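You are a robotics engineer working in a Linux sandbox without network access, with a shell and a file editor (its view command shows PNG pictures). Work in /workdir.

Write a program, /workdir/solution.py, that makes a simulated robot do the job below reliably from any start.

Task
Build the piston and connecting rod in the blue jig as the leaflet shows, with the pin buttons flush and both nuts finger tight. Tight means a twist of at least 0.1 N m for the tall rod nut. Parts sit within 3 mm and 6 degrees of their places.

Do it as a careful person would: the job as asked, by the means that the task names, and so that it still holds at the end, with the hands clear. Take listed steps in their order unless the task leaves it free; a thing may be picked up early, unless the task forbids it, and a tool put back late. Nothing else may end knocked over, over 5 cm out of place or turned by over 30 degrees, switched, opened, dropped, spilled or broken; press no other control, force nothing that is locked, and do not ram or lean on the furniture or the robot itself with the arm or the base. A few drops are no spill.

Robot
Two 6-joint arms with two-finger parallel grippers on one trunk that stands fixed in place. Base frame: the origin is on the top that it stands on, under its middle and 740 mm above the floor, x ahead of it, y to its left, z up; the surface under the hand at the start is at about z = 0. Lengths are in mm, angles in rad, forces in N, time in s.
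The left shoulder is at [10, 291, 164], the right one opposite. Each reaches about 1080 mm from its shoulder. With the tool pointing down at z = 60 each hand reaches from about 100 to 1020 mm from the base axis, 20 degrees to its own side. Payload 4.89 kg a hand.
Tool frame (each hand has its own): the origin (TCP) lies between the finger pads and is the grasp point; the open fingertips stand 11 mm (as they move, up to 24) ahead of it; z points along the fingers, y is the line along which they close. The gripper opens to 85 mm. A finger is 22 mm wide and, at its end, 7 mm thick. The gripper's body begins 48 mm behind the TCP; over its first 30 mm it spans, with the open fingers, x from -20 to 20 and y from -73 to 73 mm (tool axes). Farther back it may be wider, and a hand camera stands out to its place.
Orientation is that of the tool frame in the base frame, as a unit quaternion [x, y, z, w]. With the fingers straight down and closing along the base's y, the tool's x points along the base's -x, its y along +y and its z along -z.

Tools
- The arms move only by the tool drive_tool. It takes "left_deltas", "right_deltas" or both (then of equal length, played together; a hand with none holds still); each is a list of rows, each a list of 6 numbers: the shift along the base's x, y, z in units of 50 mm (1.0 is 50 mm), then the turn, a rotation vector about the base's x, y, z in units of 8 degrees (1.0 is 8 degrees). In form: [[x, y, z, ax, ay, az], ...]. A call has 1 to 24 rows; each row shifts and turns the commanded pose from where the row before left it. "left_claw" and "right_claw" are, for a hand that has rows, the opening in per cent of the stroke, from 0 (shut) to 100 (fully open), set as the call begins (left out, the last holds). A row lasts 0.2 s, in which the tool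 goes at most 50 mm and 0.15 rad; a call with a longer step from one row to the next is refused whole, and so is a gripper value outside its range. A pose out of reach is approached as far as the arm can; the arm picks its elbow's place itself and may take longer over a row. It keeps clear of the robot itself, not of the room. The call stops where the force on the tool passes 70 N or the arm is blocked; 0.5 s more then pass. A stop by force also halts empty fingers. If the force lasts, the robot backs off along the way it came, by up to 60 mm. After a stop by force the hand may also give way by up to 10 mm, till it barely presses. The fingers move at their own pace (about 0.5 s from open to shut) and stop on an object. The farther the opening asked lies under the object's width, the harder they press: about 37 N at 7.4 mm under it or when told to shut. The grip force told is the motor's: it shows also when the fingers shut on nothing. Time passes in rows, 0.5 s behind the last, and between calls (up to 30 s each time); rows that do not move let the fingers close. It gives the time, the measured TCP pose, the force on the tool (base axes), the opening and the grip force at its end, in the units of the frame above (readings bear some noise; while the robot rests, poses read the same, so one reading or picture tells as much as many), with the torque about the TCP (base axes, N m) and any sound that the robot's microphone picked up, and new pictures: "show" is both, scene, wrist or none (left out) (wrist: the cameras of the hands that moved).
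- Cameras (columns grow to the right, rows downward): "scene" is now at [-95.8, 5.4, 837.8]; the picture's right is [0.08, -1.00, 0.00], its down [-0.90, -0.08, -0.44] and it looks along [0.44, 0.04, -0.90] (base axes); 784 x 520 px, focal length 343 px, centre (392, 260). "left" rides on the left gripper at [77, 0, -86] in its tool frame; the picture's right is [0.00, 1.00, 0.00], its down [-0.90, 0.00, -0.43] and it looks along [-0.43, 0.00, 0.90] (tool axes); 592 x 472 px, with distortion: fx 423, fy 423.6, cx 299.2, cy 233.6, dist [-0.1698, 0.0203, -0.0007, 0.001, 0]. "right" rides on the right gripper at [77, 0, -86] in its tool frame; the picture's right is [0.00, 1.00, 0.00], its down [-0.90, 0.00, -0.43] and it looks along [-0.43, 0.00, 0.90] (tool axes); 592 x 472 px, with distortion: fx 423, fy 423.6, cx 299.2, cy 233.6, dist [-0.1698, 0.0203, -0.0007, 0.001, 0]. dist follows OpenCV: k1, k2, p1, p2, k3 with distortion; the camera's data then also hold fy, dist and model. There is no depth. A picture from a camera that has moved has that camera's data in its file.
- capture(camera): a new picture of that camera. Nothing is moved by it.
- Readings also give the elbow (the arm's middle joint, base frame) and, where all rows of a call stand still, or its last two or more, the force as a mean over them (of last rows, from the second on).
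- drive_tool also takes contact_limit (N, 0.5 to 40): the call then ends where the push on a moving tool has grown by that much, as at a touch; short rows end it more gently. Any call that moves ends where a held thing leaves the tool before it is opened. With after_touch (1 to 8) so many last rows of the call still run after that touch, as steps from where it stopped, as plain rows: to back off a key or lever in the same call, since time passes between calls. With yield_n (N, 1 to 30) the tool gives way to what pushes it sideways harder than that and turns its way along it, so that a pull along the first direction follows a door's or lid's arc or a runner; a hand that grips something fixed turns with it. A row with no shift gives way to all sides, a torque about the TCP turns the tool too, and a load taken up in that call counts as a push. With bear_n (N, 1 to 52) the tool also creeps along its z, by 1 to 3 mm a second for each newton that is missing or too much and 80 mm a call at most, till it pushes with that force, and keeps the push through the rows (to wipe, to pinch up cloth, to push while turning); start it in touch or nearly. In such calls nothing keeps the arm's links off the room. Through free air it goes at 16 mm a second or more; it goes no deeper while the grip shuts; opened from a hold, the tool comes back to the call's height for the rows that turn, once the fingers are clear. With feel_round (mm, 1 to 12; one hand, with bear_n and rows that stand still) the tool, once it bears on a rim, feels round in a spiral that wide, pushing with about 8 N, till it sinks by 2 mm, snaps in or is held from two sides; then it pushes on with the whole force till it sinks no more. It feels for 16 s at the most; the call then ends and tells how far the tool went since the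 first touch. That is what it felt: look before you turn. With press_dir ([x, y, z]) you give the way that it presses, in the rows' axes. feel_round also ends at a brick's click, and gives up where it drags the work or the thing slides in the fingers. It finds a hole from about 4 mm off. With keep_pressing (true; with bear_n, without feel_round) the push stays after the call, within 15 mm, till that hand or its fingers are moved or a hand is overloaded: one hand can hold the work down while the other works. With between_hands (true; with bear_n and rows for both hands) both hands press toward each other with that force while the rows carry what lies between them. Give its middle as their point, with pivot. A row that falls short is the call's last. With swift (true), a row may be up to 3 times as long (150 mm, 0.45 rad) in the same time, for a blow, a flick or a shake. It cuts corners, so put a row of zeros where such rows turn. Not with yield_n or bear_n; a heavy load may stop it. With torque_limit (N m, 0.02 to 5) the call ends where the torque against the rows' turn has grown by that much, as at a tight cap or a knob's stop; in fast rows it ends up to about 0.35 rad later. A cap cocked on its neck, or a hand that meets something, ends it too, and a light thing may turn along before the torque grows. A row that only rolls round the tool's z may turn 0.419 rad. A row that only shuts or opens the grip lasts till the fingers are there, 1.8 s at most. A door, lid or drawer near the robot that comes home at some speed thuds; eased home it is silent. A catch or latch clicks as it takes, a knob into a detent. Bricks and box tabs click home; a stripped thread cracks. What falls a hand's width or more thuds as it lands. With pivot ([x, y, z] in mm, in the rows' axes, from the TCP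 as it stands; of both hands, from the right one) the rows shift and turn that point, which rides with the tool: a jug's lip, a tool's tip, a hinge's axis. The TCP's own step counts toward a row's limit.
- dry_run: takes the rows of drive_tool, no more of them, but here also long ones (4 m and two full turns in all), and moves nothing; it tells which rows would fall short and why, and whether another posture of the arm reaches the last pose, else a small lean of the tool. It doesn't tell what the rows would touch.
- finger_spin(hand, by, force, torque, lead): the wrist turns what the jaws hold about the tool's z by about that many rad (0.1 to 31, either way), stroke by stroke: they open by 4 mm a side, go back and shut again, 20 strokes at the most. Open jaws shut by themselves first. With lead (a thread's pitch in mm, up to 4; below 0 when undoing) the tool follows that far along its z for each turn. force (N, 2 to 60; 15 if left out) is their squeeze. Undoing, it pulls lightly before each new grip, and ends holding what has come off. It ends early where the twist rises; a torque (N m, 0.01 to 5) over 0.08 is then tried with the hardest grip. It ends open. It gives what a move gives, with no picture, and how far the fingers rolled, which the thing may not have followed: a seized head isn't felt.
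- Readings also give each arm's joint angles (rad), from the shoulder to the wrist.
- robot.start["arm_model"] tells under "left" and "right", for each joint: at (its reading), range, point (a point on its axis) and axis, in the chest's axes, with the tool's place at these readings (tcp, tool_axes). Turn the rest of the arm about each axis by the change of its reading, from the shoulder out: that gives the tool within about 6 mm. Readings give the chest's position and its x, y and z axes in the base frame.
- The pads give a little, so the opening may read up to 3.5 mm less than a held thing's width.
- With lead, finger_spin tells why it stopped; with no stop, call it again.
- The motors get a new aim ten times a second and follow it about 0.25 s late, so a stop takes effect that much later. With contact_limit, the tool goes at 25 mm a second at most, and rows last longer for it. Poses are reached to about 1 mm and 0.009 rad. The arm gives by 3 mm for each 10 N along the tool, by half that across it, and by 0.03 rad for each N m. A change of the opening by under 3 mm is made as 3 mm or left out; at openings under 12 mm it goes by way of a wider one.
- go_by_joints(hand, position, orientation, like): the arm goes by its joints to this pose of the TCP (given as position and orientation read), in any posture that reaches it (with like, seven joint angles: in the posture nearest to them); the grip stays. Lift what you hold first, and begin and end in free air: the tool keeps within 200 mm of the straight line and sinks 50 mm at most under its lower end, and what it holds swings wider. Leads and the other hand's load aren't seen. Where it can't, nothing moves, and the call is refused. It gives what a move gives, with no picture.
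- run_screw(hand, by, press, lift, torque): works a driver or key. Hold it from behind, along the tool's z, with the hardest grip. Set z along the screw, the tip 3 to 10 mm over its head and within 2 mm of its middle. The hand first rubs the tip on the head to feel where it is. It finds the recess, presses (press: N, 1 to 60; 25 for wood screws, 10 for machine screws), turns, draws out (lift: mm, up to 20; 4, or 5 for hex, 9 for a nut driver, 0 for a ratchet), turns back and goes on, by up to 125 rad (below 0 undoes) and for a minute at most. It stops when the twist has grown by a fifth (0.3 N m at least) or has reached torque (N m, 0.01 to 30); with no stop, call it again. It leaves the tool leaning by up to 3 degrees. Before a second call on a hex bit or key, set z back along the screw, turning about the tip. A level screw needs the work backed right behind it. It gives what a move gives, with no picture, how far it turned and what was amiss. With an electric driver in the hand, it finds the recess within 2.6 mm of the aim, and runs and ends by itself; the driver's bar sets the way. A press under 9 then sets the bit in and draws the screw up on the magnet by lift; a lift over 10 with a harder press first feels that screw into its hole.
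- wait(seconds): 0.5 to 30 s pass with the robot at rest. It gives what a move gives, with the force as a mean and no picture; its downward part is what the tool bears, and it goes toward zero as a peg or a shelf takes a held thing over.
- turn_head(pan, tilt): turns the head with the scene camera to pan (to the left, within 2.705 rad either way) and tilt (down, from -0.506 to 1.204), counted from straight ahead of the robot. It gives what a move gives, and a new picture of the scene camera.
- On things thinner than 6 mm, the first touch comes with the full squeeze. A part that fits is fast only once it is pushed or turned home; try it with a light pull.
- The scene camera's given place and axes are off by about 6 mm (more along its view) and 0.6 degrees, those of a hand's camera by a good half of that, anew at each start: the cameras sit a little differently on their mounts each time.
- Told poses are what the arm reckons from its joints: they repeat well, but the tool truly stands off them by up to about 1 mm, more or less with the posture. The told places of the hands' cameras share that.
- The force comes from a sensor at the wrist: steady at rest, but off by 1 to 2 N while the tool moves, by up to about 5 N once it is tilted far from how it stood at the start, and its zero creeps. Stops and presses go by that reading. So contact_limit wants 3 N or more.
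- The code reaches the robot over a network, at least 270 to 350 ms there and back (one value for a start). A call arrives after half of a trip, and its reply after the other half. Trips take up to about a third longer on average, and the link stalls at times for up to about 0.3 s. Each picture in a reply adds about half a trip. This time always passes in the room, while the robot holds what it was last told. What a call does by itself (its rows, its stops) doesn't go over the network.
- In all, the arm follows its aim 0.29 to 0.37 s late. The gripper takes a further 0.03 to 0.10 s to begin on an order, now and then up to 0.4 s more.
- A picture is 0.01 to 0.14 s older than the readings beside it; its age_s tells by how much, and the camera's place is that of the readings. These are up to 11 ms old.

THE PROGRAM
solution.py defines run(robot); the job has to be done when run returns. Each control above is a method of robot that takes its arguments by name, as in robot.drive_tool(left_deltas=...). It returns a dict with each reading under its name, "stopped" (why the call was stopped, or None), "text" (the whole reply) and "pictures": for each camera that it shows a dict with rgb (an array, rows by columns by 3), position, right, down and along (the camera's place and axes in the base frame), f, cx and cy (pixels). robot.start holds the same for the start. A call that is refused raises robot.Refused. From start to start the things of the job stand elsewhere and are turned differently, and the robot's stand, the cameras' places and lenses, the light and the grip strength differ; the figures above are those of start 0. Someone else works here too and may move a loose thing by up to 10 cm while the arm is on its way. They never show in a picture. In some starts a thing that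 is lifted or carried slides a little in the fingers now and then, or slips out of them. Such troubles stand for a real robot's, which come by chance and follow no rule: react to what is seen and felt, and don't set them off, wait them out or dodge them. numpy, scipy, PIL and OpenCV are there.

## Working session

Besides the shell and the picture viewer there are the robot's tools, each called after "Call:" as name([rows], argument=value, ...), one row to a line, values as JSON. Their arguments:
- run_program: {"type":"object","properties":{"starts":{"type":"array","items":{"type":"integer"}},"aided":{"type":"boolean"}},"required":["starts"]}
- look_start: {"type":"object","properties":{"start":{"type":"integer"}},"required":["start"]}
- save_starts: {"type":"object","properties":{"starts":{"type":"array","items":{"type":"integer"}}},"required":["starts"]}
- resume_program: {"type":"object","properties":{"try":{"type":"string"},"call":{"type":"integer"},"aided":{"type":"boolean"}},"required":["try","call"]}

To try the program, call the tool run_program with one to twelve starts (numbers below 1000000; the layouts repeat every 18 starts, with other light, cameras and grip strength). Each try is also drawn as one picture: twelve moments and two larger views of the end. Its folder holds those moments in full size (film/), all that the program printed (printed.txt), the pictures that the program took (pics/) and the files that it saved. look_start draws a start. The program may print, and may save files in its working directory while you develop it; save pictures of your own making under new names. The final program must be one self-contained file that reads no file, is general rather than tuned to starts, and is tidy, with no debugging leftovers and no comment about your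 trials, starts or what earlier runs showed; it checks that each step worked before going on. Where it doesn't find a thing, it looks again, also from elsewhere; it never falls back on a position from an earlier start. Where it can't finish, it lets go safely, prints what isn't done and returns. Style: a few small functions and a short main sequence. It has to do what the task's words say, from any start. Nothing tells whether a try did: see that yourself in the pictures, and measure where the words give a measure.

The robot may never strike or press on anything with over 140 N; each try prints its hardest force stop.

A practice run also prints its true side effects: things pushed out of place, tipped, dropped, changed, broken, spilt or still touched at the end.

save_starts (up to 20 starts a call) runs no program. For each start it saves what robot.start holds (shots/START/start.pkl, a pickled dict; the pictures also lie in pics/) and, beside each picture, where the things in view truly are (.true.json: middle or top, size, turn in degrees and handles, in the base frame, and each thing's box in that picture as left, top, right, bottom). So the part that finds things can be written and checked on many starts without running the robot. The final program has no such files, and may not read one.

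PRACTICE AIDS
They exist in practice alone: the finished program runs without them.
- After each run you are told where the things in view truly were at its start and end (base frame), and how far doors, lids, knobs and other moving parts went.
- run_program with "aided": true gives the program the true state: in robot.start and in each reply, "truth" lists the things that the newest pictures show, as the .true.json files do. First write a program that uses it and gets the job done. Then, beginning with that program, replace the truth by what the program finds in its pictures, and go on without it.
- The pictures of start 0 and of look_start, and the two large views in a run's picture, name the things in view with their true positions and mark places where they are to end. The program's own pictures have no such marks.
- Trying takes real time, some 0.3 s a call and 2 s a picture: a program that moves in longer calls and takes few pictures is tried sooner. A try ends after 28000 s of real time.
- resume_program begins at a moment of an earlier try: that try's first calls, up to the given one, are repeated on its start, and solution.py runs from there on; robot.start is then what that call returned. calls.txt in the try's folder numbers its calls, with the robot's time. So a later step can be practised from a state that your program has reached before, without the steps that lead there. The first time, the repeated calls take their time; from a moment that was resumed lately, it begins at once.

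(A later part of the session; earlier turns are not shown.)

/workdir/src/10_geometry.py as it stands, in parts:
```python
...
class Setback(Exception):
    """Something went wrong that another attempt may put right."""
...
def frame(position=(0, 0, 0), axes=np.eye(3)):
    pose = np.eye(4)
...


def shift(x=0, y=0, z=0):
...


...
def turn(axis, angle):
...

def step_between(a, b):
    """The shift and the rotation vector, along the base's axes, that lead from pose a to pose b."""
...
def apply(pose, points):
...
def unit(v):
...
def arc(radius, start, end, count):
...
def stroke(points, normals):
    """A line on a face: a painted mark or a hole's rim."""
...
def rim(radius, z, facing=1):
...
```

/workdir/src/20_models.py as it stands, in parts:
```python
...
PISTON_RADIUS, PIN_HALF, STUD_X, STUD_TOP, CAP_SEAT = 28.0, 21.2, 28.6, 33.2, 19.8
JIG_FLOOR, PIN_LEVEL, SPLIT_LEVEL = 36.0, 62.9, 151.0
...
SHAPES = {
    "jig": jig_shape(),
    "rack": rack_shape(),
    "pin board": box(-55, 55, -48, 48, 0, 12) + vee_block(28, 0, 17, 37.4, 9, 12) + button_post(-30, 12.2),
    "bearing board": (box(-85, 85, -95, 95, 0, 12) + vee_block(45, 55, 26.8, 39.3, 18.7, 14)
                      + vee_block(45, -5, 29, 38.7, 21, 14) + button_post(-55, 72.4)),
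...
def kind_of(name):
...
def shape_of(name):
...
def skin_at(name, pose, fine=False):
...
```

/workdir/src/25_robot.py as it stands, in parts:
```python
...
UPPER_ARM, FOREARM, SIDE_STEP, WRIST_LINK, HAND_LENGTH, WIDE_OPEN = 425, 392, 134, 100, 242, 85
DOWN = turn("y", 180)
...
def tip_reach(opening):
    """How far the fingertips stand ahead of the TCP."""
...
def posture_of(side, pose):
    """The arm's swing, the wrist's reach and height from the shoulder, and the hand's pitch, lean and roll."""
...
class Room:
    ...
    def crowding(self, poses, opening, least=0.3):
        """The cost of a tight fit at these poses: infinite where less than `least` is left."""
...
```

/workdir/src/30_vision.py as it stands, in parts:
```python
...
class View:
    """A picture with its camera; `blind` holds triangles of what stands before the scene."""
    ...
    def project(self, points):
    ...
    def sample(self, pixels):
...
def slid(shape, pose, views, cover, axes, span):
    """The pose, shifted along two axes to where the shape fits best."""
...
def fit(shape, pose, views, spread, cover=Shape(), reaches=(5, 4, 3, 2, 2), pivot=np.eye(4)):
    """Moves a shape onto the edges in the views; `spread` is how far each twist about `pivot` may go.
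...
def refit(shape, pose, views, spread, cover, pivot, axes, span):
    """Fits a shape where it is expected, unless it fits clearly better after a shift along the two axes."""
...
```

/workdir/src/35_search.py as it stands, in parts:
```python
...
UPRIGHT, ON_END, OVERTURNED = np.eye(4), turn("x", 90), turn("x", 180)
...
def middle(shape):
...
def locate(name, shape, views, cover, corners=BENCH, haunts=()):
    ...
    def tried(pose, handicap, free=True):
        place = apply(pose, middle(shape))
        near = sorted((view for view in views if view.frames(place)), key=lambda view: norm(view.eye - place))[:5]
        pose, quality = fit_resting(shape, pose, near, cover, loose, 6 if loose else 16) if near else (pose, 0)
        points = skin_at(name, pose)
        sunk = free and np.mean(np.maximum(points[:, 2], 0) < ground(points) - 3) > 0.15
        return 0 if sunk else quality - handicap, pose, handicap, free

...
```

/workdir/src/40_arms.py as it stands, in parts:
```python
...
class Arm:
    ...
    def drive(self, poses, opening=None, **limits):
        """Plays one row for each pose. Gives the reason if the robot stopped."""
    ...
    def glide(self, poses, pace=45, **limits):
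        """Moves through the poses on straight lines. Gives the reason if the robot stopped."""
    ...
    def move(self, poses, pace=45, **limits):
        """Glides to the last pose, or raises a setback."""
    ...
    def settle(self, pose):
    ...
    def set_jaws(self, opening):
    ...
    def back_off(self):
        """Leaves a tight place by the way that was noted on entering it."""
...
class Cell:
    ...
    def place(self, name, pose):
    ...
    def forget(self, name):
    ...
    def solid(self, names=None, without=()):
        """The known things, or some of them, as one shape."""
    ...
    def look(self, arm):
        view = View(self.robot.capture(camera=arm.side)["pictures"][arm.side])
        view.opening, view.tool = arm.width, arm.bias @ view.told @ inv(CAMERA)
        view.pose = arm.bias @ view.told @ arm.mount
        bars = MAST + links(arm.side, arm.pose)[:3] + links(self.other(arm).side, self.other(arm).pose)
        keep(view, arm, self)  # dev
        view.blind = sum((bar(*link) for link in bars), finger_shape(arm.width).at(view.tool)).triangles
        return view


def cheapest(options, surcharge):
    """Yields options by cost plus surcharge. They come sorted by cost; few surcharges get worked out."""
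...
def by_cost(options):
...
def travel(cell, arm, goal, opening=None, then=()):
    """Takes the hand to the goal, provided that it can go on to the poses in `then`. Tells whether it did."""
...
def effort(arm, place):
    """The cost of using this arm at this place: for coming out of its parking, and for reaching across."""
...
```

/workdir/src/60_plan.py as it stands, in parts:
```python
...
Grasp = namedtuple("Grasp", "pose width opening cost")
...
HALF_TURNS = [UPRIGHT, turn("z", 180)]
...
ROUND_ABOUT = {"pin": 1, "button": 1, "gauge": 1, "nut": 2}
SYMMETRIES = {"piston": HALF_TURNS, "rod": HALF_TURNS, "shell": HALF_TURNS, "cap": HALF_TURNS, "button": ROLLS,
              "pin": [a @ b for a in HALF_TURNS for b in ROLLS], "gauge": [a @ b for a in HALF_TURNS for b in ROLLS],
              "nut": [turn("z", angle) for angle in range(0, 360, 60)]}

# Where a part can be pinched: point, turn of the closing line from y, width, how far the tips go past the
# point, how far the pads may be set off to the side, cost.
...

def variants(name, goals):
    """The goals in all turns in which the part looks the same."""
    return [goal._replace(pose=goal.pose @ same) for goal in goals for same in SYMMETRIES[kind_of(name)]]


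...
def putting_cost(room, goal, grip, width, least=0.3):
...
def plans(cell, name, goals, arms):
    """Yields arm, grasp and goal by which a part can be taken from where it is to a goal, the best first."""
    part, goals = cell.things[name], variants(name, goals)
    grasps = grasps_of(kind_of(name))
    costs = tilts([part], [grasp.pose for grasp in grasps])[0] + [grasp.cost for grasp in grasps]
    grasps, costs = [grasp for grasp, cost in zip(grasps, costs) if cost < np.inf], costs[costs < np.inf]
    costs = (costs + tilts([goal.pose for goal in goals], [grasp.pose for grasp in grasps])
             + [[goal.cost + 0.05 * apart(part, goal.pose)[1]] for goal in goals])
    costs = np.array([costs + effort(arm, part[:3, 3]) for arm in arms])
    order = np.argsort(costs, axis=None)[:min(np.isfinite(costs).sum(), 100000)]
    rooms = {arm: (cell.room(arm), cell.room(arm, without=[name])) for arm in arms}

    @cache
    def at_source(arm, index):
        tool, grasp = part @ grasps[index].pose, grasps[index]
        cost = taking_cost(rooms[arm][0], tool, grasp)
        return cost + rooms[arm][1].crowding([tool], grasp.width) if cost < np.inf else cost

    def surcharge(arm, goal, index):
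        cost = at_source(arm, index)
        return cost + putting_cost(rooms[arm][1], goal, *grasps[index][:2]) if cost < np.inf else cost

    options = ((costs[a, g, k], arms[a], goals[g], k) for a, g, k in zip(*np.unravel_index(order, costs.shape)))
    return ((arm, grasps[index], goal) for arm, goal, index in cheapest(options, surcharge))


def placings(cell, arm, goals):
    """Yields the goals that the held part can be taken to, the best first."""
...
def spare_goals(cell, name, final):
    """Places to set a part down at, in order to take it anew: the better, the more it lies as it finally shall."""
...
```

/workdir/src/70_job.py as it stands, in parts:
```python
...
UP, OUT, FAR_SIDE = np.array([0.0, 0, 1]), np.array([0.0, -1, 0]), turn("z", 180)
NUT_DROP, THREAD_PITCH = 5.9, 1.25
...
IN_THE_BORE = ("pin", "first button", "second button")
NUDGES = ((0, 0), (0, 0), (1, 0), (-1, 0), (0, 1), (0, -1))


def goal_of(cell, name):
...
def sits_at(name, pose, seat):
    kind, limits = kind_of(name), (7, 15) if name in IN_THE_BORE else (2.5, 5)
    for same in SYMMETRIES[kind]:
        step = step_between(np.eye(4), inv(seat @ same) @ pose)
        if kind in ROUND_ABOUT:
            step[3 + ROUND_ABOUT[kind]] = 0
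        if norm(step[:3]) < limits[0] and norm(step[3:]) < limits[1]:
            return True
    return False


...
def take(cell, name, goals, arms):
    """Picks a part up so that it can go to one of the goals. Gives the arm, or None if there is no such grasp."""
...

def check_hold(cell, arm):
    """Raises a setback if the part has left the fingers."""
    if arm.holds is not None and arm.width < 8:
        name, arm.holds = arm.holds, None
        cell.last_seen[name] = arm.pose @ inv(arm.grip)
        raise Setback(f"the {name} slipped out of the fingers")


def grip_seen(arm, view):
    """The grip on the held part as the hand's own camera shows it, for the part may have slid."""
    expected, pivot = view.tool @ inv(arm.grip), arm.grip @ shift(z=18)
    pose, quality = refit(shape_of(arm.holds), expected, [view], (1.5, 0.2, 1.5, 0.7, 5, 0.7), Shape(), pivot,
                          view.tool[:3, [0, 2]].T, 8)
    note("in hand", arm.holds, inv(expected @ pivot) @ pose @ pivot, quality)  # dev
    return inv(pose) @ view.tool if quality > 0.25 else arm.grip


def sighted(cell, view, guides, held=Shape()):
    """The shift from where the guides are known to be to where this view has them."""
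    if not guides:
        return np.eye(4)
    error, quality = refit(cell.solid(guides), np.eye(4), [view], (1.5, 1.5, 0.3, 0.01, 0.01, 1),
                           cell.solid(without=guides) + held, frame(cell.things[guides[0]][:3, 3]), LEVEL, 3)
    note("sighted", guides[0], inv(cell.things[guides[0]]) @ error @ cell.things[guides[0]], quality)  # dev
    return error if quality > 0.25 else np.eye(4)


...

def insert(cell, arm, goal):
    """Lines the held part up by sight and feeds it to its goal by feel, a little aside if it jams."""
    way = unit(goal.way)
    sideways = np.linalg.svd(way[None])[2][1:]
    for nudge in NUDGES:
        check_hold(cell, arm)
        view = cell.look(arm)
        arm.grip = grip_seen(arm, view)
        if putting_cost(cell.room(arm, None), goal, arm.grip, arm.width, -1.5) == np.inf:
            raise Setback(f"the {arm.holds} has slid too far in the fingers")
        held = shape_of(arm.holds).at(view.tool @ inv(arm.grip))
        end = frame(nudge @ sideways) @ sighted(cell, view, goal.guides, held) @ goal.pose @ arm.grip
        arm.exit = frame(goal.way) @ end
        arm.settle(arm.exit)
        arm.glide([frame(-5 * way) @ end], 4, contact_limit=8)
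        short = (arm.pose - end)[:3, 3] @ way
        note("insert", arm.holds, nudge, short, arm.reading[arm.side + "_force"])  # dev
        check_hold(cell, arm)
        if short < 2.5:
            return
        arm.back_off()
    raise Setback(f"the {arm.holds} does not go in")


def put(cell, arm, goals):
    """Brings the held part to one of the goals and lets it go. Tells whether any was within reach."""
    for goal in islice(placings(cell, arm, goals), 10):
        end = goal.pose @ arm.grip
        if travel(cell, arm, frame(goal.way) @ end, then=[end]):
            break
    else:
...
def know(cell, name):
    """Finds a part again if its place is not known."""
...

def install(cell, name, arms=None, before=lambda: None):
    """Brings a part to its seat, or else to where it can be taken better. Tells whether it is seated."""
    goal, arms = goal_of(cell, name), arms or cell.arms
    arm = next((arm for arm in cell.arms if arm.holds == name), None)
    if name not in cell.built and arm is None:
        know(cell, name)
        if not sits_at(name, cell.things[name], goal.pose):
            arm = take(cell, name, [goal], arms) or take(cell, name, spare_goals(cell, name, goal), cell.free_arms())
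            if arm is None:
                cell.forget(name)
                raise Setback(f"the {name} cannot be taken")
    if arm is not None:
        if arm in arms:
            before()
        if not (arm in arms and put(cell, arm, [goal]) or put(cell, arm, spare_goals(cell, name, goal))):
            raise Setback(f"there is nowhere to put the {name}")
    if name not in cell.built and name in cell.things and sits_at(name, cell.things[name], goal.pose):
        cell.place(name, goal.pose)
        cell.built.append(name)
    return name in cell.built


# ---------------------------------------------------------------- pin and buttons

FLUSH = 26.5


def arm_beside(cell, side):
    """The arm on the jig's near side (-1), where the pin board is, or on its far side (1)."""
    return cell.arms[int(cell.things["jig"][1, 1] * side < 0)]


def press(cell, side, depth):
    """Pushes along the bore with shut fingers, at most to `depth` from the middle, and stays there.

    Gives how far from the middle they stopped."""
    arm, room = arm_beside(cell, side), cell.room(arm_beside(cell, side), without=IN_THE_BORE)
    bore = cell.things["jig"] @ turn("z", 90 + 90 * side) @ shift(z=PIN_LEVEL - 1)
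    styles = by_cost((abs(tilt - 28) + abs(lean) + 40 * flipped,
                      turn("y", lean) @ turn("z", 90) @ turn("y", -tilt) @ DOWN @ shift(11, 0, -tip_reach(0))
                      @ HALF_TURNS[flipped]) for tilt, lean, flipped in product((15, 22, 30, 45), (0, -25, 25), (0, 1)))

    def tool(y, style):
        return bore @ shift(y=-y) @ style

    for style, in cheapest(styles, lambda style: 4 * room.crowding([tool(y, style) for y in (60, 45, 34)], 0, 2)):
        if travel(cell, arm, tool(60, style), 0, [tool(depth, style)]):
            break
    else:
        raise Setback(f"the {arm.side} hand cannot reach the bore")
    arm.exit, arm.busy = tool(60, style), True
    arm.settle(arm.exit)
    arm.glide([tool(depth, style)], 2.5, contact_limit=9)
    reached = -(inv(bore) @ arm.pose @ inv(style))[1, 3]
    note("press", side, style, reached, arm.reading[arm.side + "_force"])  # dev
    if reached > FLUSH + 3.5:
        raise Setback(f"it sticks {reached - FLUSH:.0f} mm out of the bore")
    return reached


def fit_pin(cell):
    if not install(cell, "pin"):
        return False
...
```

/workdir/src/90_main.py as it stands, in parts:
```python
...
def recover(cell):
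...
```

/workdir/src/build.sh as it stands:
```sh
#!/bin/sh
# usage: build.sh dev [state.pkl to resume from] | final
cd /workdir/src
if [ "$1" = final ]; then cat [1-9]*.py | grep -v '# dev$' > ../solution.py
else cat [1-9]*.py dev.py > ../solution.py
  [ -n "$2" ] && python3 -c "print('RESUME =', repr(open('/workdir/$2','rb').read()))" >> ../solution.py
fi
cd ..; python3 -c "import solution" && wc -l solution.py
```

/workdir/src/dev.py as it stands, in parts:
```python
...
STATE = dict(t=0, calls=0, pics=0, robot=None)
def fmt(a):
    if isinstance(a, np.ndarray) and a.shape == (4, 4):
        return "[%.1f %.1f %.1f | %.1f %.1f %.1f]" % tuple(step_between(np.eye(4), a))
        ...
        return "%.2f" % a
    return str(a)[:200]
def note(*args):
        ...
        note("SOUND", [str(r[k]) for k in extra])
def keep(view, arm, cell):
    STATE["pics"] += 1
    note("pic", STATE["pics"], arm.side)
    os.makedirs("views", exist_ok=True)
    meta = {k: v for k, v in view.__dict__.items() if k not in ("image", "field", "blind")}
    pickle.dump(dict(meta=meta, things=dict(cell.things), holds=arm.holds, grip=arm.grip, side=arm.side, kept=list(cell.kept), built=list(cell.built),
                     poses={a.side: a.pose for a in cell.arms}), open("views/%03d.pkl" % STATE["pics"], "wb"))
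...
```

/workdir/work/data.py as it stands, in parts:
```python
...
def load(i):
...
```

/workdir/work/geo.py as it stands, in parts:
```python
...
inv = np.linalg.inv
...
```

View /workdir/work/m.png

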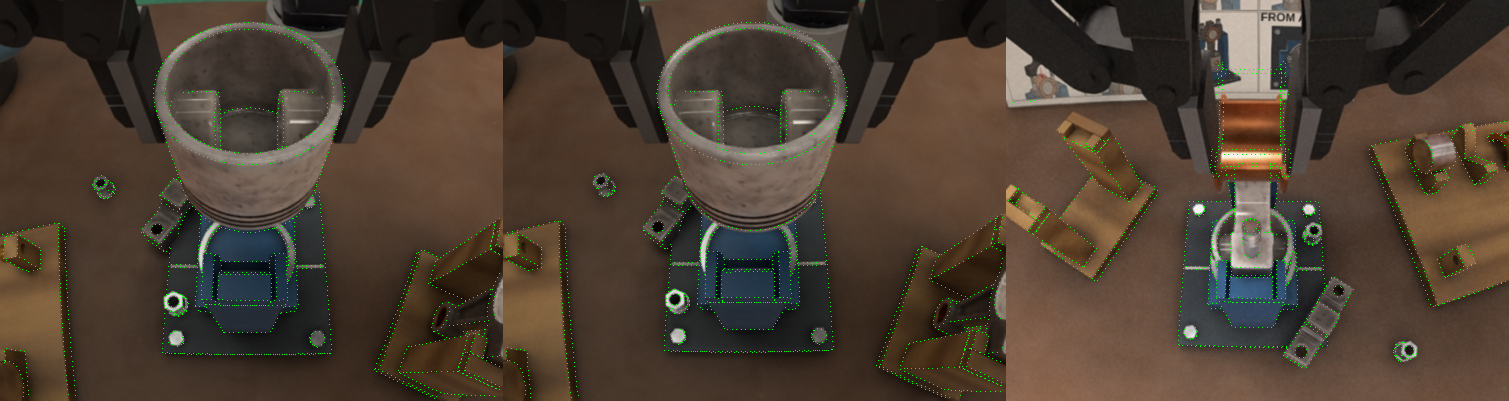

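```bash
cd /workdir; cp -r src work/src_v1; python3 - <<'EOF'
import re
def sub(path, old, new, count=1):
    s=open(path).read()
    assert s.count(old)>=1, (path, old[:60])
    open(path,'w').write(s.replace(old,new,count))

# --- look keeps the reply for the dev log
sub('src/40_arms.py','''        view = View(self.robot.capture(camera=arm.side)["pictures"][arm.side])
''','''        reply = self.robot.capture(camera=arm.side)
        view = View(reply["pictures"][arm.side])
''')
sub('src/40_arms.py','keep(view, arm, self)  # dev','keep(view, arm, self, reply)  # dev')

# --- snap to the ground
sub('src/35_search.py','''        points = skin_at(name, pose)
        sunk = free''','''        afloat = apply(pose, shape.triangles)[..., 2].min() - ground(place)
        pose = shift(z=-afloat) @ pose if free and abs(afloat) < 2.5 else pose
        points = skin_at(name, pose)
        sunk = free''')

# --- grasps
s=open('src/60_plan.py').read()
a=s.index('# Where a part can be pinched'); b=s.index('def variants')
s=s[:a]+'''# Where a part can be pinched: point, turn of the closing line from y, width, how far the tips may go past the
# point (the farther, the more sliding the grasp outlasts), how far the pads may be set off to the side, cost.
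PINCHES = {
    "piston": [((0, 0, z), yaw, 56, (16, 8), (0,), abs(yaw) / 2) for z in (38, 12) for yaw in (0, -20, 20, -55, 55, 90)],
    "rod": [((0, 0, 12), 90, 64.8, (9,), (0,), 0), ((0, 0, -10), 90, 74, (3,), (0, -8, 8), 20)],
    "pin": [((0, -13, 0), 90, 14, (10, 4), (-7, 7), 0)],
    "button": [((0, 0.7, 0), 90, 14, (7,), (-8.5, 8.5), 0), ((0, 1.2, 0), 90, 14, (2.5,), (-8.5, 8.5), 20)],
    "shell": [((x, 0, z), 0, 25.2, (9, 2.2), (0, -7, 7), abs(x)) for x, z in arc(20, 210, 330, 5)],
    "gauge": [((0, 0, 0), 0, 26, (5,), (0,), 0), ((0, -6, 0), 90, 33.4, (4,), (0, -7, 7), 30)],
    "cap": [((0, 0, 10), 90, 73.4, (7, 3), (0, -8, 8), 0), ((0, 0, 29), 0, 20, (4,), (0,), 10),
            ((0, 0, 31), 0, 20, (4,), (0, -7, 7), 18)],
    "nut": [((0, 0, 11.5), 0, 13, (7.5, 4), (0, -7, 7), 0), ((0, 0, 10), 90, 15, (3,), (0, -7, 7), 60)],
}


@cache
def grasps_of(kind):
    grasps = {}
    for (point, yaw, width, depths, offsets, cost), same in product(PINCHES[kind], SYMMETRIES[kind]):
        for swing, depth, offset, flip in product(range(0, 360, 15), depths, offsets, HALF_TURNS):
            pose = (same @ frame(point) @ turn("z", yaw) @ DOWN @ turn("y", swing)
                    @ shift(offset, 0, depth - tip_reach(width)) @ flip)
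            for spare, extra in ((14, 0), (7, 10)):
                grasps[np.round(pose * 20).astype(int).tobytes(), spare] = Grasp(
                    pose, width, min(width + spare, WIDE_OPEN), cost + extra + abs(offset) + 3 * (depths[0] - depth))
    return list(grasps.values())


'''+s[b:]
old='''    return ((arm, grasps[index], goal) for arm, goal, index in cheapest(options, surcharge))
'''
new='''    for arm, goal, index in cheapest(options, surcharge):
        if likeness(arm, goal, index) not in offered:
            offered.add(likeness(arm, goal, index))
            yield arm, grasps[index], goal
'''
assert old in s; s=s.replace(old,new)
old='''    def surcharge(arm, goal, index):
        cost = at_source(arm, index)
'''
new='''    def likeness(arm, goal, index):
        return arm, np.round(np.array([part, goal.pose]) @ grasps[index].pose * (3, 3, 3, 0.02)).astype(int).tobytes()

    def surcharge(arm, goal, index):
        cost = np.inf if likeness(arm, goal, index) in offered else at_source(arm, index)
'''
assert old in s; s=s.replace(old,new)
old='''    rooms = {arm: (cell.room(arm), cell.room(arm, without=[name])) for arm in arms}
'''
new='''    rooms, offered = {arm: (cell.room(arm), cell.room(arm, without=[name])) for arm in arms}, set()
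'''
assert old in s; s=s.replace(old,new)
s=s.replace('''can be taken from where it is to a goal, the best first."""''','''can be taken to a goal: the best first, and no two alike."""''')
open('src/60_plan.py','w').write(s)

# --- job
s=open('src/70_job.py').read()
s=s.replace('''NUDGES = ((0, 0), (0, 0), (1, 0), (-1, 0), (0, 1), (0, -1))
''','')
a=s.index('def grip_seen'); b=s.index('def sighted')
s=s[:a]+'''def grip_seen(cell, arm, view):
    """The grip on the held part as the hand's own camera shows it, for the part may have slid.

    The picture tells little along the line of sight, so there the slide is taken to be downward."""
    shape, held, pivot = shape_of(arm.holds), view.tool @ inv(arm.grip), arm.grip @ shift(z=18)
    pose, quality = max((refit(shape, shift(z=-drop) @ held, [view], (1.5, 0.2, 1.5, 0.7, 3, 0.7), cell.solid(), pivot,
                               view.tool[:3, [0, 2]].T, 6) for drop in (0, 10)), key=lambda result: result[1])
    was, now = apply(held, middle(shape)), apply(pose, middle(shape))
    sight, weights = unit(now - view.eye), np.array([4, 4, 0.04])
    depth = (was - now) * weights @ sight / (sight * weights @ sight + (arm.width / 60) ** 2)
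    note("in hand", arm.holds, step_between(held @ pivot, pose @ pivot), "->", now + depth * sight - was, quality)  # dev
    return inv(frame(depth * sight) @ pose) @ view.tool if quality > 0.25 else arm.grip


'''+s[b:]
s=s.replace('(1.5, 1.5, 0.3, 0.01, 0.01, 1),\n','(1.5, 1.5, 0.3, 0.01, 0.01, 2.5),\n')
a=s.index('def insert'); b=s.index('def put')
s=s[:a]+'''def insert(cell, arm, goal):
    """Lines the held part up by sight and feeds it to its goal, feeling for the way in where it is held up."""
    def short():
        return (arm.pose - end)[:3, 3] @ way

    way = unit(goal.way)
    for _ in range(3):
        check_hold(cell, arm)
        view = cell.look(arm)
        arm.grip = grip_seen(cell, arm, view)
        if putting_cost(cell.room(arm, None), goal, arm.grip, arm.width, -1.5) == np.inf:
            raise Setback(f"the {arm.holds} has slid too far in the fingers")
        end = sighted(cell, view, goal.guides, shape_of(arm.holds).at(view.tool @ inv(arm.grip))) @ goal.pose @ arm.grip
        end = disturbed(cell, end, way, goal)  # dev
        arm.exit = frame(goal.way) @ end
        arm.settle(arm.exit)
        arm.glide([shift(z=-10 * way[2]) @ end], 4, contact_limit=8)
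        note("insert", arm.holds, short(), arm.reading[arm.side + "_force"])  # dev
        check_hold(cell, arm)
        if goal.guides and short() > 2:
            arm.drive([arm.aim] * 2, bear_n=8, feel_round=3, press_dir=(-way).tolist())
            note("felt", short(), step_between(end, arm.pose), arm.reading[arm.side + "_force"], arm.reading["text"].split("head pan")[-1][20:])  # dev
            check_hold(cell, arm)
        if short() < 2 or not goal.guides:
            return
        arm.back_off()
    raise Setback(f"the {arm.holds} does not go in")


'''+s[b:]
a=s.index('# ---------------------------------------------------------------- pin and buttons')
s=s[:a]+'''# ---------------------------------------------------------------- pin and buttons

FLUSH, PUSH_OPENING = 26.5, 6


def arm_beside(cell, side):
    """The arm on the jig's near side (-1), where the pin board is, or on its far side (1)."""
    return cell.arms[int(cell.things["jig"][1, 1] * side < 0)]


def press(cell, side):
    """Pushes along the bore till the fingertips, a little apart, rest on its rim. The hand stays there."""
    def tool(y, style):
        return cell.things["jig"] @ turn("z", 90 + 90 * side) @ shift(0, -y, PIN_LEVEL - 1) @ style

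    def tightness(style):
        return 4 * room.crowding([tool(y, style) for y in (60, 45, 34)], PUSH_OPENING, 2)

    arm = arm_beside(cell, side)
    if arm.busy:
        return
    room, edge = cell.room(arm, without=IN_THE_BORE), DOWN @ shift(11, 0, -tip_reach(PUSH_OPENING))
    styles = by_cost((abs(tilt - 28) + abs(lean) + flip / 4,
                      turn("y", lean) @ turn("z", 90) @ turn("y", -tilt) @ edge @ turn("z", flip))
                     for tilt, lean, flip in product((15, 22, 30, 45), (0, -25, 25), (0, 180)))
    for style, in cheapest(styles, tightness):
        if travel(cell, arm, tool(60, style), PUSH_OPENING, [tool(FLUSH, style)]):
            break
    else:
        raise Setback(f"the {arm.side} hand cannot reach the bore")
    arm.exit, arm.busy = tool(60, style), True
    arm.settle(arm.exit)
    arm.glide([tool(FLUSH - 3, style)], 2, contact_limit=8)
    proud = (inv(cell.things["jig"]) @ (arm.pose - tool(FLUSH, style)))[1, 3] * side
    note("press", side, style, proud, arm.reading[arm.side + "_force"], arm.reading["stopped"] is not None)  # dev
    if proud > 3:
        raise Setback(f"something stands {proud:.0f} mm out of the bore")


def fit_pin(cell):
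    if not install(cell, "pin"):
        return False
    press(cell, -1)
    cell.place("pin", cell.things["jig"] @ shift(z=PIN_LEVEL))
    arm_beside(cell, -1).back_off()
    return True


def shows_brass(view, pose):
    """Whether the view has a button's face at this pose, as yellower than the piston above it."""
    patch = np.mgrid[-3:4, 0:1, -4:3].reshape(3, -1).T
    face, wall = (view.sample(view.project(apply(pose, patch + (0, 0, z)))[None])[0].mean(0) for z in (0, 15))
    note("brass", face, wall)  # dev
    return face[0] * wall[2] > 1.5 * wall[0] * face[2]


def fit_buttons(cell):
    """One hand holds the first button in while the other fits the second, as they slide along with the pin."""
    near, far = arm_beside(cell, -1), arm_beside(cell, 1)
    if not (install(cell, "first button") and install(cell, "second button", [far], lambda: press(cell, -1))):
        return False
    press(cell, -1)
    press(cell, 1)
    for name, arm, side in (("second button", far, FAR_SIDE), ("first button", near, UPRIGHT)):
        arm.back_off()
        arm.set_jaws(40)
        cell.place(name, cell.things["jig"] @ side @ shift(0, -FLUSH, PIN_LEVEL))
        if not shows_brass(cell.look(arm), cell.things[name]):
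            raise lost(cell, name)
    return True


# ---------------------------------------------------------------- nuts

NUT_SEAT, TIP_LEVEL, NUT_OPENING, STROKE, TWIST = SPLIT_LEVEL + CAP_SEAT, 181.6, 17, 240, 0.17


def over(stud, yaw, level=TIP_LEVEL):
    """The tool's pose over a stud, with the fingertips at this level."""
    return frame((*stud[:2, 3], level), stud[:3, :3]) @ turn("z", yaw) @ DOWN @ shift(z=-tip_reach(13))


def roll(arm, stud, opening, start, end, levels):
    """Sets the jaws and rolls the hand about the stud, with the tips at one level before, two on the way, one after."""
    way = np.linspace((start, levels[1]), (end, levels[2]), 2 + int(abs(end - start) / 22))
    steps = [(start, levels[0])] * 2 + list(way) + [(end, levels[3])]
    return arm.drive([over(stud, *step) for step in steps], opening, torque_limit=0.3)


def nut_height(cell, name, view, stud):
    """How far a nut stands over its seat."""
    seat = frame((*stud[:2, 3], NUT_SEAT))
    pose, quality = max((fit(SHAPES["nut"], seat @ shift(z=z) @ turn("z", yaw), [view], (0.3, 0.3, 1.5, 0.3, 0.3, 8),
                             cell.solid(without=[name])) for z, yaw in product((0, 2.5, 5, 7.5), (0, 20, 40))),
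                        key=lambda result: result[1])
    note("nut height", inv(seat) @ pose, quality)  # dev
    if quality < 0.3:
        raise lost(cell, name)
    cell.place(name, pose)
    return pose[2, 3] - NUT_SEAT


def hand_over(cell, name, stud):
    """Brings a hand over a nut so that it can roll through a whole stroke. Gives the arm and its yaw."""
    def unease(arm, yaw):
        middle_roll = abs(posture_of(arm.side, over(stud, yaw - STROKE / 2))[5])
        sweep = [over(stud, yaw - angle, 200) for angle in range(0, STROKE + 1, 40)]
        return middle_roll + rooms[arm].crowding(sweep, 25, -50) if middle_roll < 50 else np.inf

    rooms = {arm: cell.room(arm, without=[name]) for arm in cell.arms}
    starts = by_cost((3 * effort(arm, stud[:3, 3]), arm, yaw) for arm in cell.arms for yaw in range(30, 360, 60))
    for arm, yaw in cheapest(starts, unease):
        if travel(cell, arm, over(stud, yaw, 222), 24, [over(stud, yaw - angle) for angle in (0, 120, 240)]):
            return arm, yaw
    raise Setback(f"no hand can turn the {name}")


def tighten(cell, name):
    """Runs a nut down in long strokes, then twists it tight in short ones, which keep the fingers off the cap."""
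    goal = goal_of(cell, name)
    arm, yaw = hand_over(cell, name, goal.pose @ turn("z", -30))
    view, guides = cell.look(arm), [part for part in goal.guides if part != name]
    stud = sighted(cell, view, guides, cell.solid([name])) @ goal.pose @ turn("z", -30)
    lead = THREAD_PITCH * STROKE / 360
    strokes = int((nut_height(cell, name, view, stud) - 0.4) / lead)
    low, top, high = TIP_LEVEL, TIP_LEVEL + lead, TIP_LEVEL + 6
    arm.exit = over(stud, yaw, 222)
    arm.settle(arm.exit)
    arm.set_jaws(NUT_OPENING + 1)
    arm.move([over(stud, yaw, top)], 5, contact_limit=9)
    for _ in range(strokes):
        if (roll(arm, stud, 0, yaw, yaw - STROKE, (top, top, low, low))
                or roll(arm, stud, NUT_OPENING, yaw - STROKE, yaw, (low, high, high, top))):
            raise Setback(f"the {name} binds")
    start = yaw - (yaw - 30) % 180
    roll(arm, stud, NUT_OPENING, yaw, start, (high, high, high, low))
    arm.exit = over(stud, start, 222)
    for _ in range(12):
        arm.reading = cell.robot.finger_spin(hand=arm.side, by=np.pi / 3, force=20, torque=TWIST, lead=THREAD_PITCH)
        arm.aim, arm.opening, tight = arm.pose, arm.width, "rose to the torque" in (arm.reading["stopped"] or "")
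        note("spin", inv(stud) @ arm.pose @ DOWN, arm.reading["text"].split("head pan")[-1][20:].replace("\\n", "; "))  # dev
        arm.move([over(stud, start)])
        if tight:
            break
    arm.back_off()
    view = cell.look(arm)
    return nut_height(cell, name, view, sighted(cell, view, guides, cell.solid([name])) @ goal.pose) < 1.5 and tight


def fit_nut(cell, name):
    return install(cell, name) and tighten(cell, name)
'''
old=s[s.index('def install'):s.index('# ---------------------------------------------------------------- pin and buttons')]
new='''def lost(cell, name):
    """Notes that a part is not where it was built in, and gives the setback for that."""
    cell.built.remove(name)
    cell.forget(name)
    return Setback(f"the {name} is not in its place")


def is_seated(cell, name):
    if name in cell.things and name not in cell.built and sits_at(name, cell.things[name], goal_of(cell, name).pose):
        cell.place(name, goal_of(cell, name).pose)
        cell.built.append(name)
    return name in cell.built


def fetch(cell, name, arms, prepare):
    """Picks a part up for its seat if one of the arms can, else in order to set it down where it can be taken better."""
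    goal, arm = goal_of(cell, name), None
    if any(plans(cell, name, [goal], arms)):
        prepare()
        arm = take(cell, name, [goal], arms)
    if arm is None:
        recover(cell)
        arm = take(cell, name, spare_goals(cell, name, goal), cell.arms)
    if arm is None:
        cell.forget(name)
        raise Setback(f"the {name} cannot be taken")
    return arm


def install(cell, name, arms=None, prepare=lambda: None):
    """Brings a part to its seat, or else to where it can be taken better. Tells whether it is seated."""
    goal, arms = goal_of(cell, name), arms or cell.arms
    arm = next((arm for arm in cell.arms if arm.holds == name), None)
    if arm is None:
        know(cell, name)
        if is_seated(cell, name):
            return True
        arm = fetch(cell, name, arms, prepare)
    if arm in arms and any(placings(cell, arm, [goal])):
        prepare()
    if not (arm in arms and put(cell, arm, [goal]) or put(cell, arm, spare_goals(cell, name, goal))):
        raise Setback(f"there is nowhere to put the {name}")
    return is_seated(cell, name)


'''
s=s.replace(old,new)
old='''        if kind in ROUND_ABOUT:
            step[3 + ROUND_ABOUT[kind]] = 0
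'''
new='''        if kind in ROUND_ABOUT:
            step[3 + ROUND_ABOUT[kind]] = 0
        if kind == "nut":
            step[2] -= np.clip(step[2], -8, 0)
'''
assert old in s; s=s.replace(old,new)
open('src/70_job.py','w').write(s)

sub('src/90_main.py','''            check_hold(cell, arm)
        arm.back_off()''','''            check_hold(cell, arm)
        if arm.holds is None and arm.opening == 0:
            arm.set_jaws(arm.width + 4)
        arm.back_off()''')

# --- dev
s=open('src/dev.py').read()
s=s.replace('def keep(view, arm, cell):','''TRUE_NAME = dict(piston="new piston", rod="connecting rod", pin="gudgeon pin", button="pin button", shell="bearing shell", gauge="crankpin gauge", cap="rod cap", nut="tall rod nut")
DISTURB = dict(size=0.0, done=set())
def disturbed(cell, end, way, goal):
    name = [a.holds for a in cell.arms if a.holds][0]
    seed = int(abs(cell.robot.start["left_position"][0] * 10))
    if not goal.guides or name in DISTURB["done"] or not DISTURB["size"] or seed % 3:
        return end
    DISTURB["done"].add(name)
    v = np.random.default_rng(seed + len(DISTURB["done"])).normal(size=3)
    v = unit(v - way * (v @ way)) * DISTURB["size"]
    note("disturbed", v)
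    return frame(v) @ end
def keep(view, arm, cell, reply):''')
s=s.replace('''    note("pic", STATE["pics"], arm.side)
''','''    truth, extra = reply.get("truth") or [], []
    if arm.holds:
        at = apply(view.tool @ inv(arm.grip), middle(shape_of(arm.holds)))
        same = [t for t in truth if t["name"] == TRUE_NAME[kind_of(arm.holds)] and "centre" in t]
        if same:
            t = min(same, key=lambda t: norm(t["centre"] - at))
            extra = ["TRUE-belief", t["centre"] - at, "tilt", t["tilt"], "yaw", t["yaw"]]
    elif arm.busy or "second button" in cell.built and arm.width < 45:
        extra = [(t["name"][-6:], t["centre"][1]) for t in truth if t["name"] in ("new piston", "gudgeon pin", "pin button") and "centre" in t]
        extra = [str(extra)] if extra else []
    note("pic", STATE["pics"], arm.side, *extra)
''')
s=s.replace('pickle.dump(dict(meta=meta, things','pickle.dump(dict(meta=meta, truth=truth, things')
s=s.replace('return str(a)[:200]','return str(a)[:300]')
open('src/dev.py','w').write(s)
EOF
src/build.sh dev; cat work/offline.py | head -60
```

```text
1814 solution.py
from geo import *
import pickle
def views(run='003_start0'):
    return {f.split('/')[-1][:3]:load(f) for f in sorted(glob.glob(f'../runs/{run}/pics/*.png')) if 'scene' not in f}
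def setcal(V, cal):
    for v in V: v.T = v.told @ twist(cal[v.hand])
def fitdims(make, dims, free, V, cal=None, freecal=False, reaches=(8,6,4,3,2,2), pervw=0.0, others=None, verbose=True, prior=3.0):
    """make(dims)->world shape. pervw: sigma (mm) of a per-view shift"""
    dims = dict(dims); d0=dict(dims); hands = sorted({v.hand for v in V})
    cal = {h: np.array(c, float) for h, c in (cal or {'left': np.zeros(6), 'right': np.zeros(6)}).items()}
    sh = np.zeros((len(V), 3))
    n1 = len(free); n2 = n1 + (6*len(hands) if freecal else 0); n3 = n2 + (3*len(V) if pervw else 0)
    def camT(i, v, dc=np.zeros(6), ds=np.zeros(3)): return frame(sh[i]+ds) @ v.told @ twist(cal[v.hand]+dc)
    for reach in reaches:
        S = make(dims); dS = [make({**dims, k: dims[k]+1e-2}) for k in free]
        J=[]; r=[]; W=[]; stats=[]
        for i, v in enumerate(V):
            v.T = camT(i, v)
            idx, t = edge_samples(S, v, others(v) if others else None, 3)
            if len(idx) < 5: continue
            P, D = points(S, idx, t); uv, nor, w = find_edges(v, P, D, reach)
            u0 = v.project(P); res = ((uv-u0)*nor).sum(1); j = np.zeros((len(res), n3))
            for k, s in enumerate(dS): j[:, k] = ((v.project(points(s, idx, t)[0])-u0)*nor).sum(1)/1e-2
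            if freecal:
                for k in range(6): j[:, n1+6*hands.index(v.hand)+k] = ((v.project(P, camT(i, v, np.eye(6)[k]*1e-2))-u0)*nor).sum(1)/1e-2
            if pervw:
                for k in range(3): j[:, n2+3*i+k] = ((v.project(P, camT(i, v, ds=np.eye(3)[k]*1e-2))-u0)*nor).sum(1)/1e-2
            J.append(j); r.append(res); W.append(w); stats.append((v.name, len(res), np.median(abs(res[w>.5])) if (w>.5).any() else 9))
        J=np.concatenate(J); r=np.concatenate(r); W=np.concatenate(W)
        x0 = np.r_[[dims[k]-d0[k] for k in free], np.concatenate([cal[h] for h in hands]) if freecal else [], sh.ravel() if pervw else []]
        sig = np.r_[[prior]*n1, [3,3,3,.4,.4,.4]*len(hands) if freecal else [], [pervw]*(n3-n2)]
        x = np.zeros(n3)
        for it in range(6):
            e = r - J@x; w = W/(1+(e/(0.25*reach))**2)**2 * 0.3
            x = np.linalg.solve(J.T@(J*w[:,None])+np.diag(1/sig**2), J.T@(w*r)-x0/sig**2)
        for k, key in enumerate(free): dims[key] += x[k]
        if freecal:
            for k, h in enumerate(hands): cal[h] += x[n1+6*k:n1+6*k+6]
        if pervw: sh += x[n2:].reshape(-1,3)
    for i, v in enumerate(V): v.T = camT(i, v)
    if verbose:
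        print({k: round(float(dims[k]),2) for k in free})
        if freecal: print({h: np.round(c,2).tolist() for h, c in cal.items()})
        print(' '.join(f'{n[:3]}:{m:.2f}' for n,c,m in stats))
        if pervw and verbose>1: print(np.round(sh,2).tolist())
    return dims, cal
def pose(d): return frame((d['X'], d['Y'], d.get('Z',0)), rot('z', d['A']))
```

```bash
cd /workdir; cat work/t_det.py | head -50; python3 -c "
import pickle; d=pickle.load(open('work/things5.pkl','rb')); print(type(d), list(d)[:20] if isinstance(d,dict) else len(d))"; sed -n 1,40p work/data.py | cut -c1-200
```

```text
from data import *
from solution import *
import time
np.set_printoptions(precision=1,suppress=True,linewidth=200)
def full(name): return sum((shape_of(p).at(KEPT[p][1]) for p in KEPT if KEPT[p][0]==name),shape_of(name))
out={}
for i in map(int,sys.argv[1:]):
    jig,sv,r,l,sc=calibrated(i); t=time.time(); things={'jig':jig}; tr=truth(i); line=[]
    for name in ('leaflet','rack','pin board','bearing board','piston','cap','first nut','second nut'):
        cover=sum((full(n).at(p) for n,p in things.items()),Shape())
        pose,q=fit_resting(SHAPES[name],locate_leaflet(sc)[0],sv+r+l,Shape(),False,20) if name=='leaflet' else locate(name,full(name),sv+r+l,cover)
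        things[name]=pose; mid=apply(pose,[(shape_of(name).triangles.reshape(-1,3).min(0)+shape_of(name).triangles.reshape(-1,3).max(0))/2])[0]
        c=[tr[n] for n in tr if kind_of(n)==kind_of(name) and tr[n]]
        err=min([norm(mid-np.array(e[:3])) for e in c]) if c else -1
        tilt=np.degrees(np.arccos(pose[2,2].clip(-1,1)))
        line.append(f"{name[:3]} {q:.2f} e{err:.0f}"+(f" t{tilt:.0f}" if tilt>1 else '')+(f" {mid[:2]}" if err>6 and name!='leaflet' else ''))
    print(i,' | '.join(line),round(time.time()-t),flush=True)
    pickle.dump(things,open(f'things{i}.pkl','wb'))
<class 'dict'> ['jig', 'leaflet', 'rack', 'pin board', 'bearing board', 'piston', 'cap', 'first nut', 'second nut']
import pickle,glob,sys,numpy as np
sys.path.insert(0,'/workdir')
import solution as S
# piston, rack, pin board, bearing board, cap, nut, nut, leaflet : (x,y,z,yaw)
T={0:[(457,57,24,179),(302,165,51,-77),(287,321,24,-56),(323,-216,24,-89),(179,-273,18,-70),(254,-370,8,149),(442,-282,8,23),(642,20,133,-90)],
1:[(286,-147,24,133),(21,-158,51,87),(178,-332,24,75),(234,203,24,61),(312,190,30,161),(95,-12,7,84),(300,3,8,-30),None],
2:[(304,-27,24,-26),(163,-109,51,79),(262,-245,24,95),(250,310,24,77),(180,187,18,173),(46,80,8,29),(260,265,20,40),None],
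3:[(142,-119,24,124),(263,80,51,-61),(193,258,24,-72),(303,-312,24,-94),(418,-158,18,48),(417,-410,8,-5),None,(648,-185,133,-85)],
4:[(383,-116,24,-15),(321,81,51,-118),(281,273,24,-82),(341,-304,24,-77),(225,-123,28,-124),(200,-199,8,-103),(302,-123,18,97),(564,27,133,-90)],
5:[(54,191,24,-127),(165,136,51,-84),(216,324,24,-63),(238,-279,24,-85),(369,-367,10,58),(114,-99,8,-126),(63,-286,8,90),(498,-55,133,-105)],
6:[(153,-171,24,-35),(225,116,51,-68),(174,261,24,-63),(312,-286,24,-88),(194,-267,18,43),(428,-286,8,157),(408,-87,8,41),(574,52,133,-99)],
7:[(406,-26,24,-57),(360,136,51,-69),(222,325,24,-64),(371,-262,24,-93),(334,-132,24,-153),(318,-48,18,-35),(165,-33,8,-109),(623,23,133,-97)],
8:[(408,103,24,49),(176,213,51,-112),(382,252,24,-96),(167,-199,24,-81),(144,-53,18,73),(146,-139,20,-32),(379,-169,8,49),(589,89,133,-93)],
9:[(353,-77,24,132),(381,88,51,-125),(294,310,24,-67),(304,-290,24,-93),(402,-415,18,-55),(198,-128,8,94),(160,-321,8,121),(615,71,133,-90)],
10:[(127,129,24,13),(305,127,51,-106),(234,250,24,-93),(328,-251,24,-91),(289,-111,18,58),(198,-208,8,-109),(281,-393,8,-171),(575,97,133,-103)],
11:[(81,-158,24,172),(388,71,51,-99),(199,261,24,-83),(372,-294,24,-85),(321,-46,23,-50),(183,-126,18,-142),(230,-141,8,8),(605,-89,133,-92)],
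12:[(458,214,24,92),(294,87,51,-101),(212,248,24,-90),(241,-305,24,-91),(312,-456,18,-32),(139,-64,7,92),(327,-46,8,-133),(550,-61,133,-94)],
13:[(408,177,24,22),(256,237,51,-96),(304,385,24,-85),(272,-152,24,-93),(257,-287,18,82),(183,154,8,3),(297,153,8,95),(607,33,133,-77)],
14:[(435,-42,24,61),(450,190,51,-83),(236,203,24,-88),(242,-224,24,-67),(273,-357,10,-46),(192,-278,20,19),(417,-192,8,-168),(629,39,133,-87)],
15:[(397,239,24,-176),(307,136,51,-104),(280,305,24,-64),(270,-267,24,-76),(453,-276,18,152),(295,24,18,-170),(185,21,7,-85),(586,50,133,-87)],
16:[(476,-17,24,-153),(335,154,51,-118),(287,327,24,-80),(337,-220,24,-82),(169,-312,18,33),(317,-363,8,-91),(210,-52,18,83),(653,-38,133,-91)],
17:[(435,-16,24,-131),(359,140,51,-97),(206,296,24,-110),(336,-244,24,-80),(474,-318,18,62),(312,-168,20,70),(280,-362,8,-82),(640,12,133,-98)]}
NAMES=['piston','rack','pin board','bearing board','cap','first nut','second nut','leaflet']
def truth(i): return dict(zip(NAMES,T[i%18]))
def load(i):
    f=[p for p in glob.glob(f'/workdir/runs/01[456]_start{i}/views.pkl')][0]
    out=[]
    for d in pickle.load(open(f,'rb')):
        v=S.View.__new__(S.View); v.__dict__.update(d); v.image=v.image.astype(np.float32); v.field=None; out.append(v)
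    return out[:8],out[8:12],out[12:16],out[16]   # survey, right cal, left cal, scene
def overlay(v,solids,cover=None,scale=1,crop=None,colour=(0,255,0)):
    import cv2
    im=cv2.resize(np.clip(v.image,0,255).astype(np.uint8),None,fx=scale,fy=scale,interpolation=cv2.INTER_CUBIC)
    for s in solids:
        p,_=S.outline(v,s,cover or S.Shape(),gap=3/scale*1.5)
        for x,y in (v.project(p)+0.5)*scale-0.5: cv2.circle(im,(int(round(x)),int(round(y))),0,colour,-1)
    if crop is not None:
        c=((v.project(np.array(crop[0],float))+0.5)*scale).astype(int); r=int(crop[1]*scale)
        im=cv2.copyMakeBorder(im,r,r,r,r,cv2.BORDER_CONSTANT); c=np.clip(c,0,np.array(im.shape[1::-1])-2*r-1); im=im[c[1]:c[1]+2*r,c[0]:c[0]+2*r]
    return im
```

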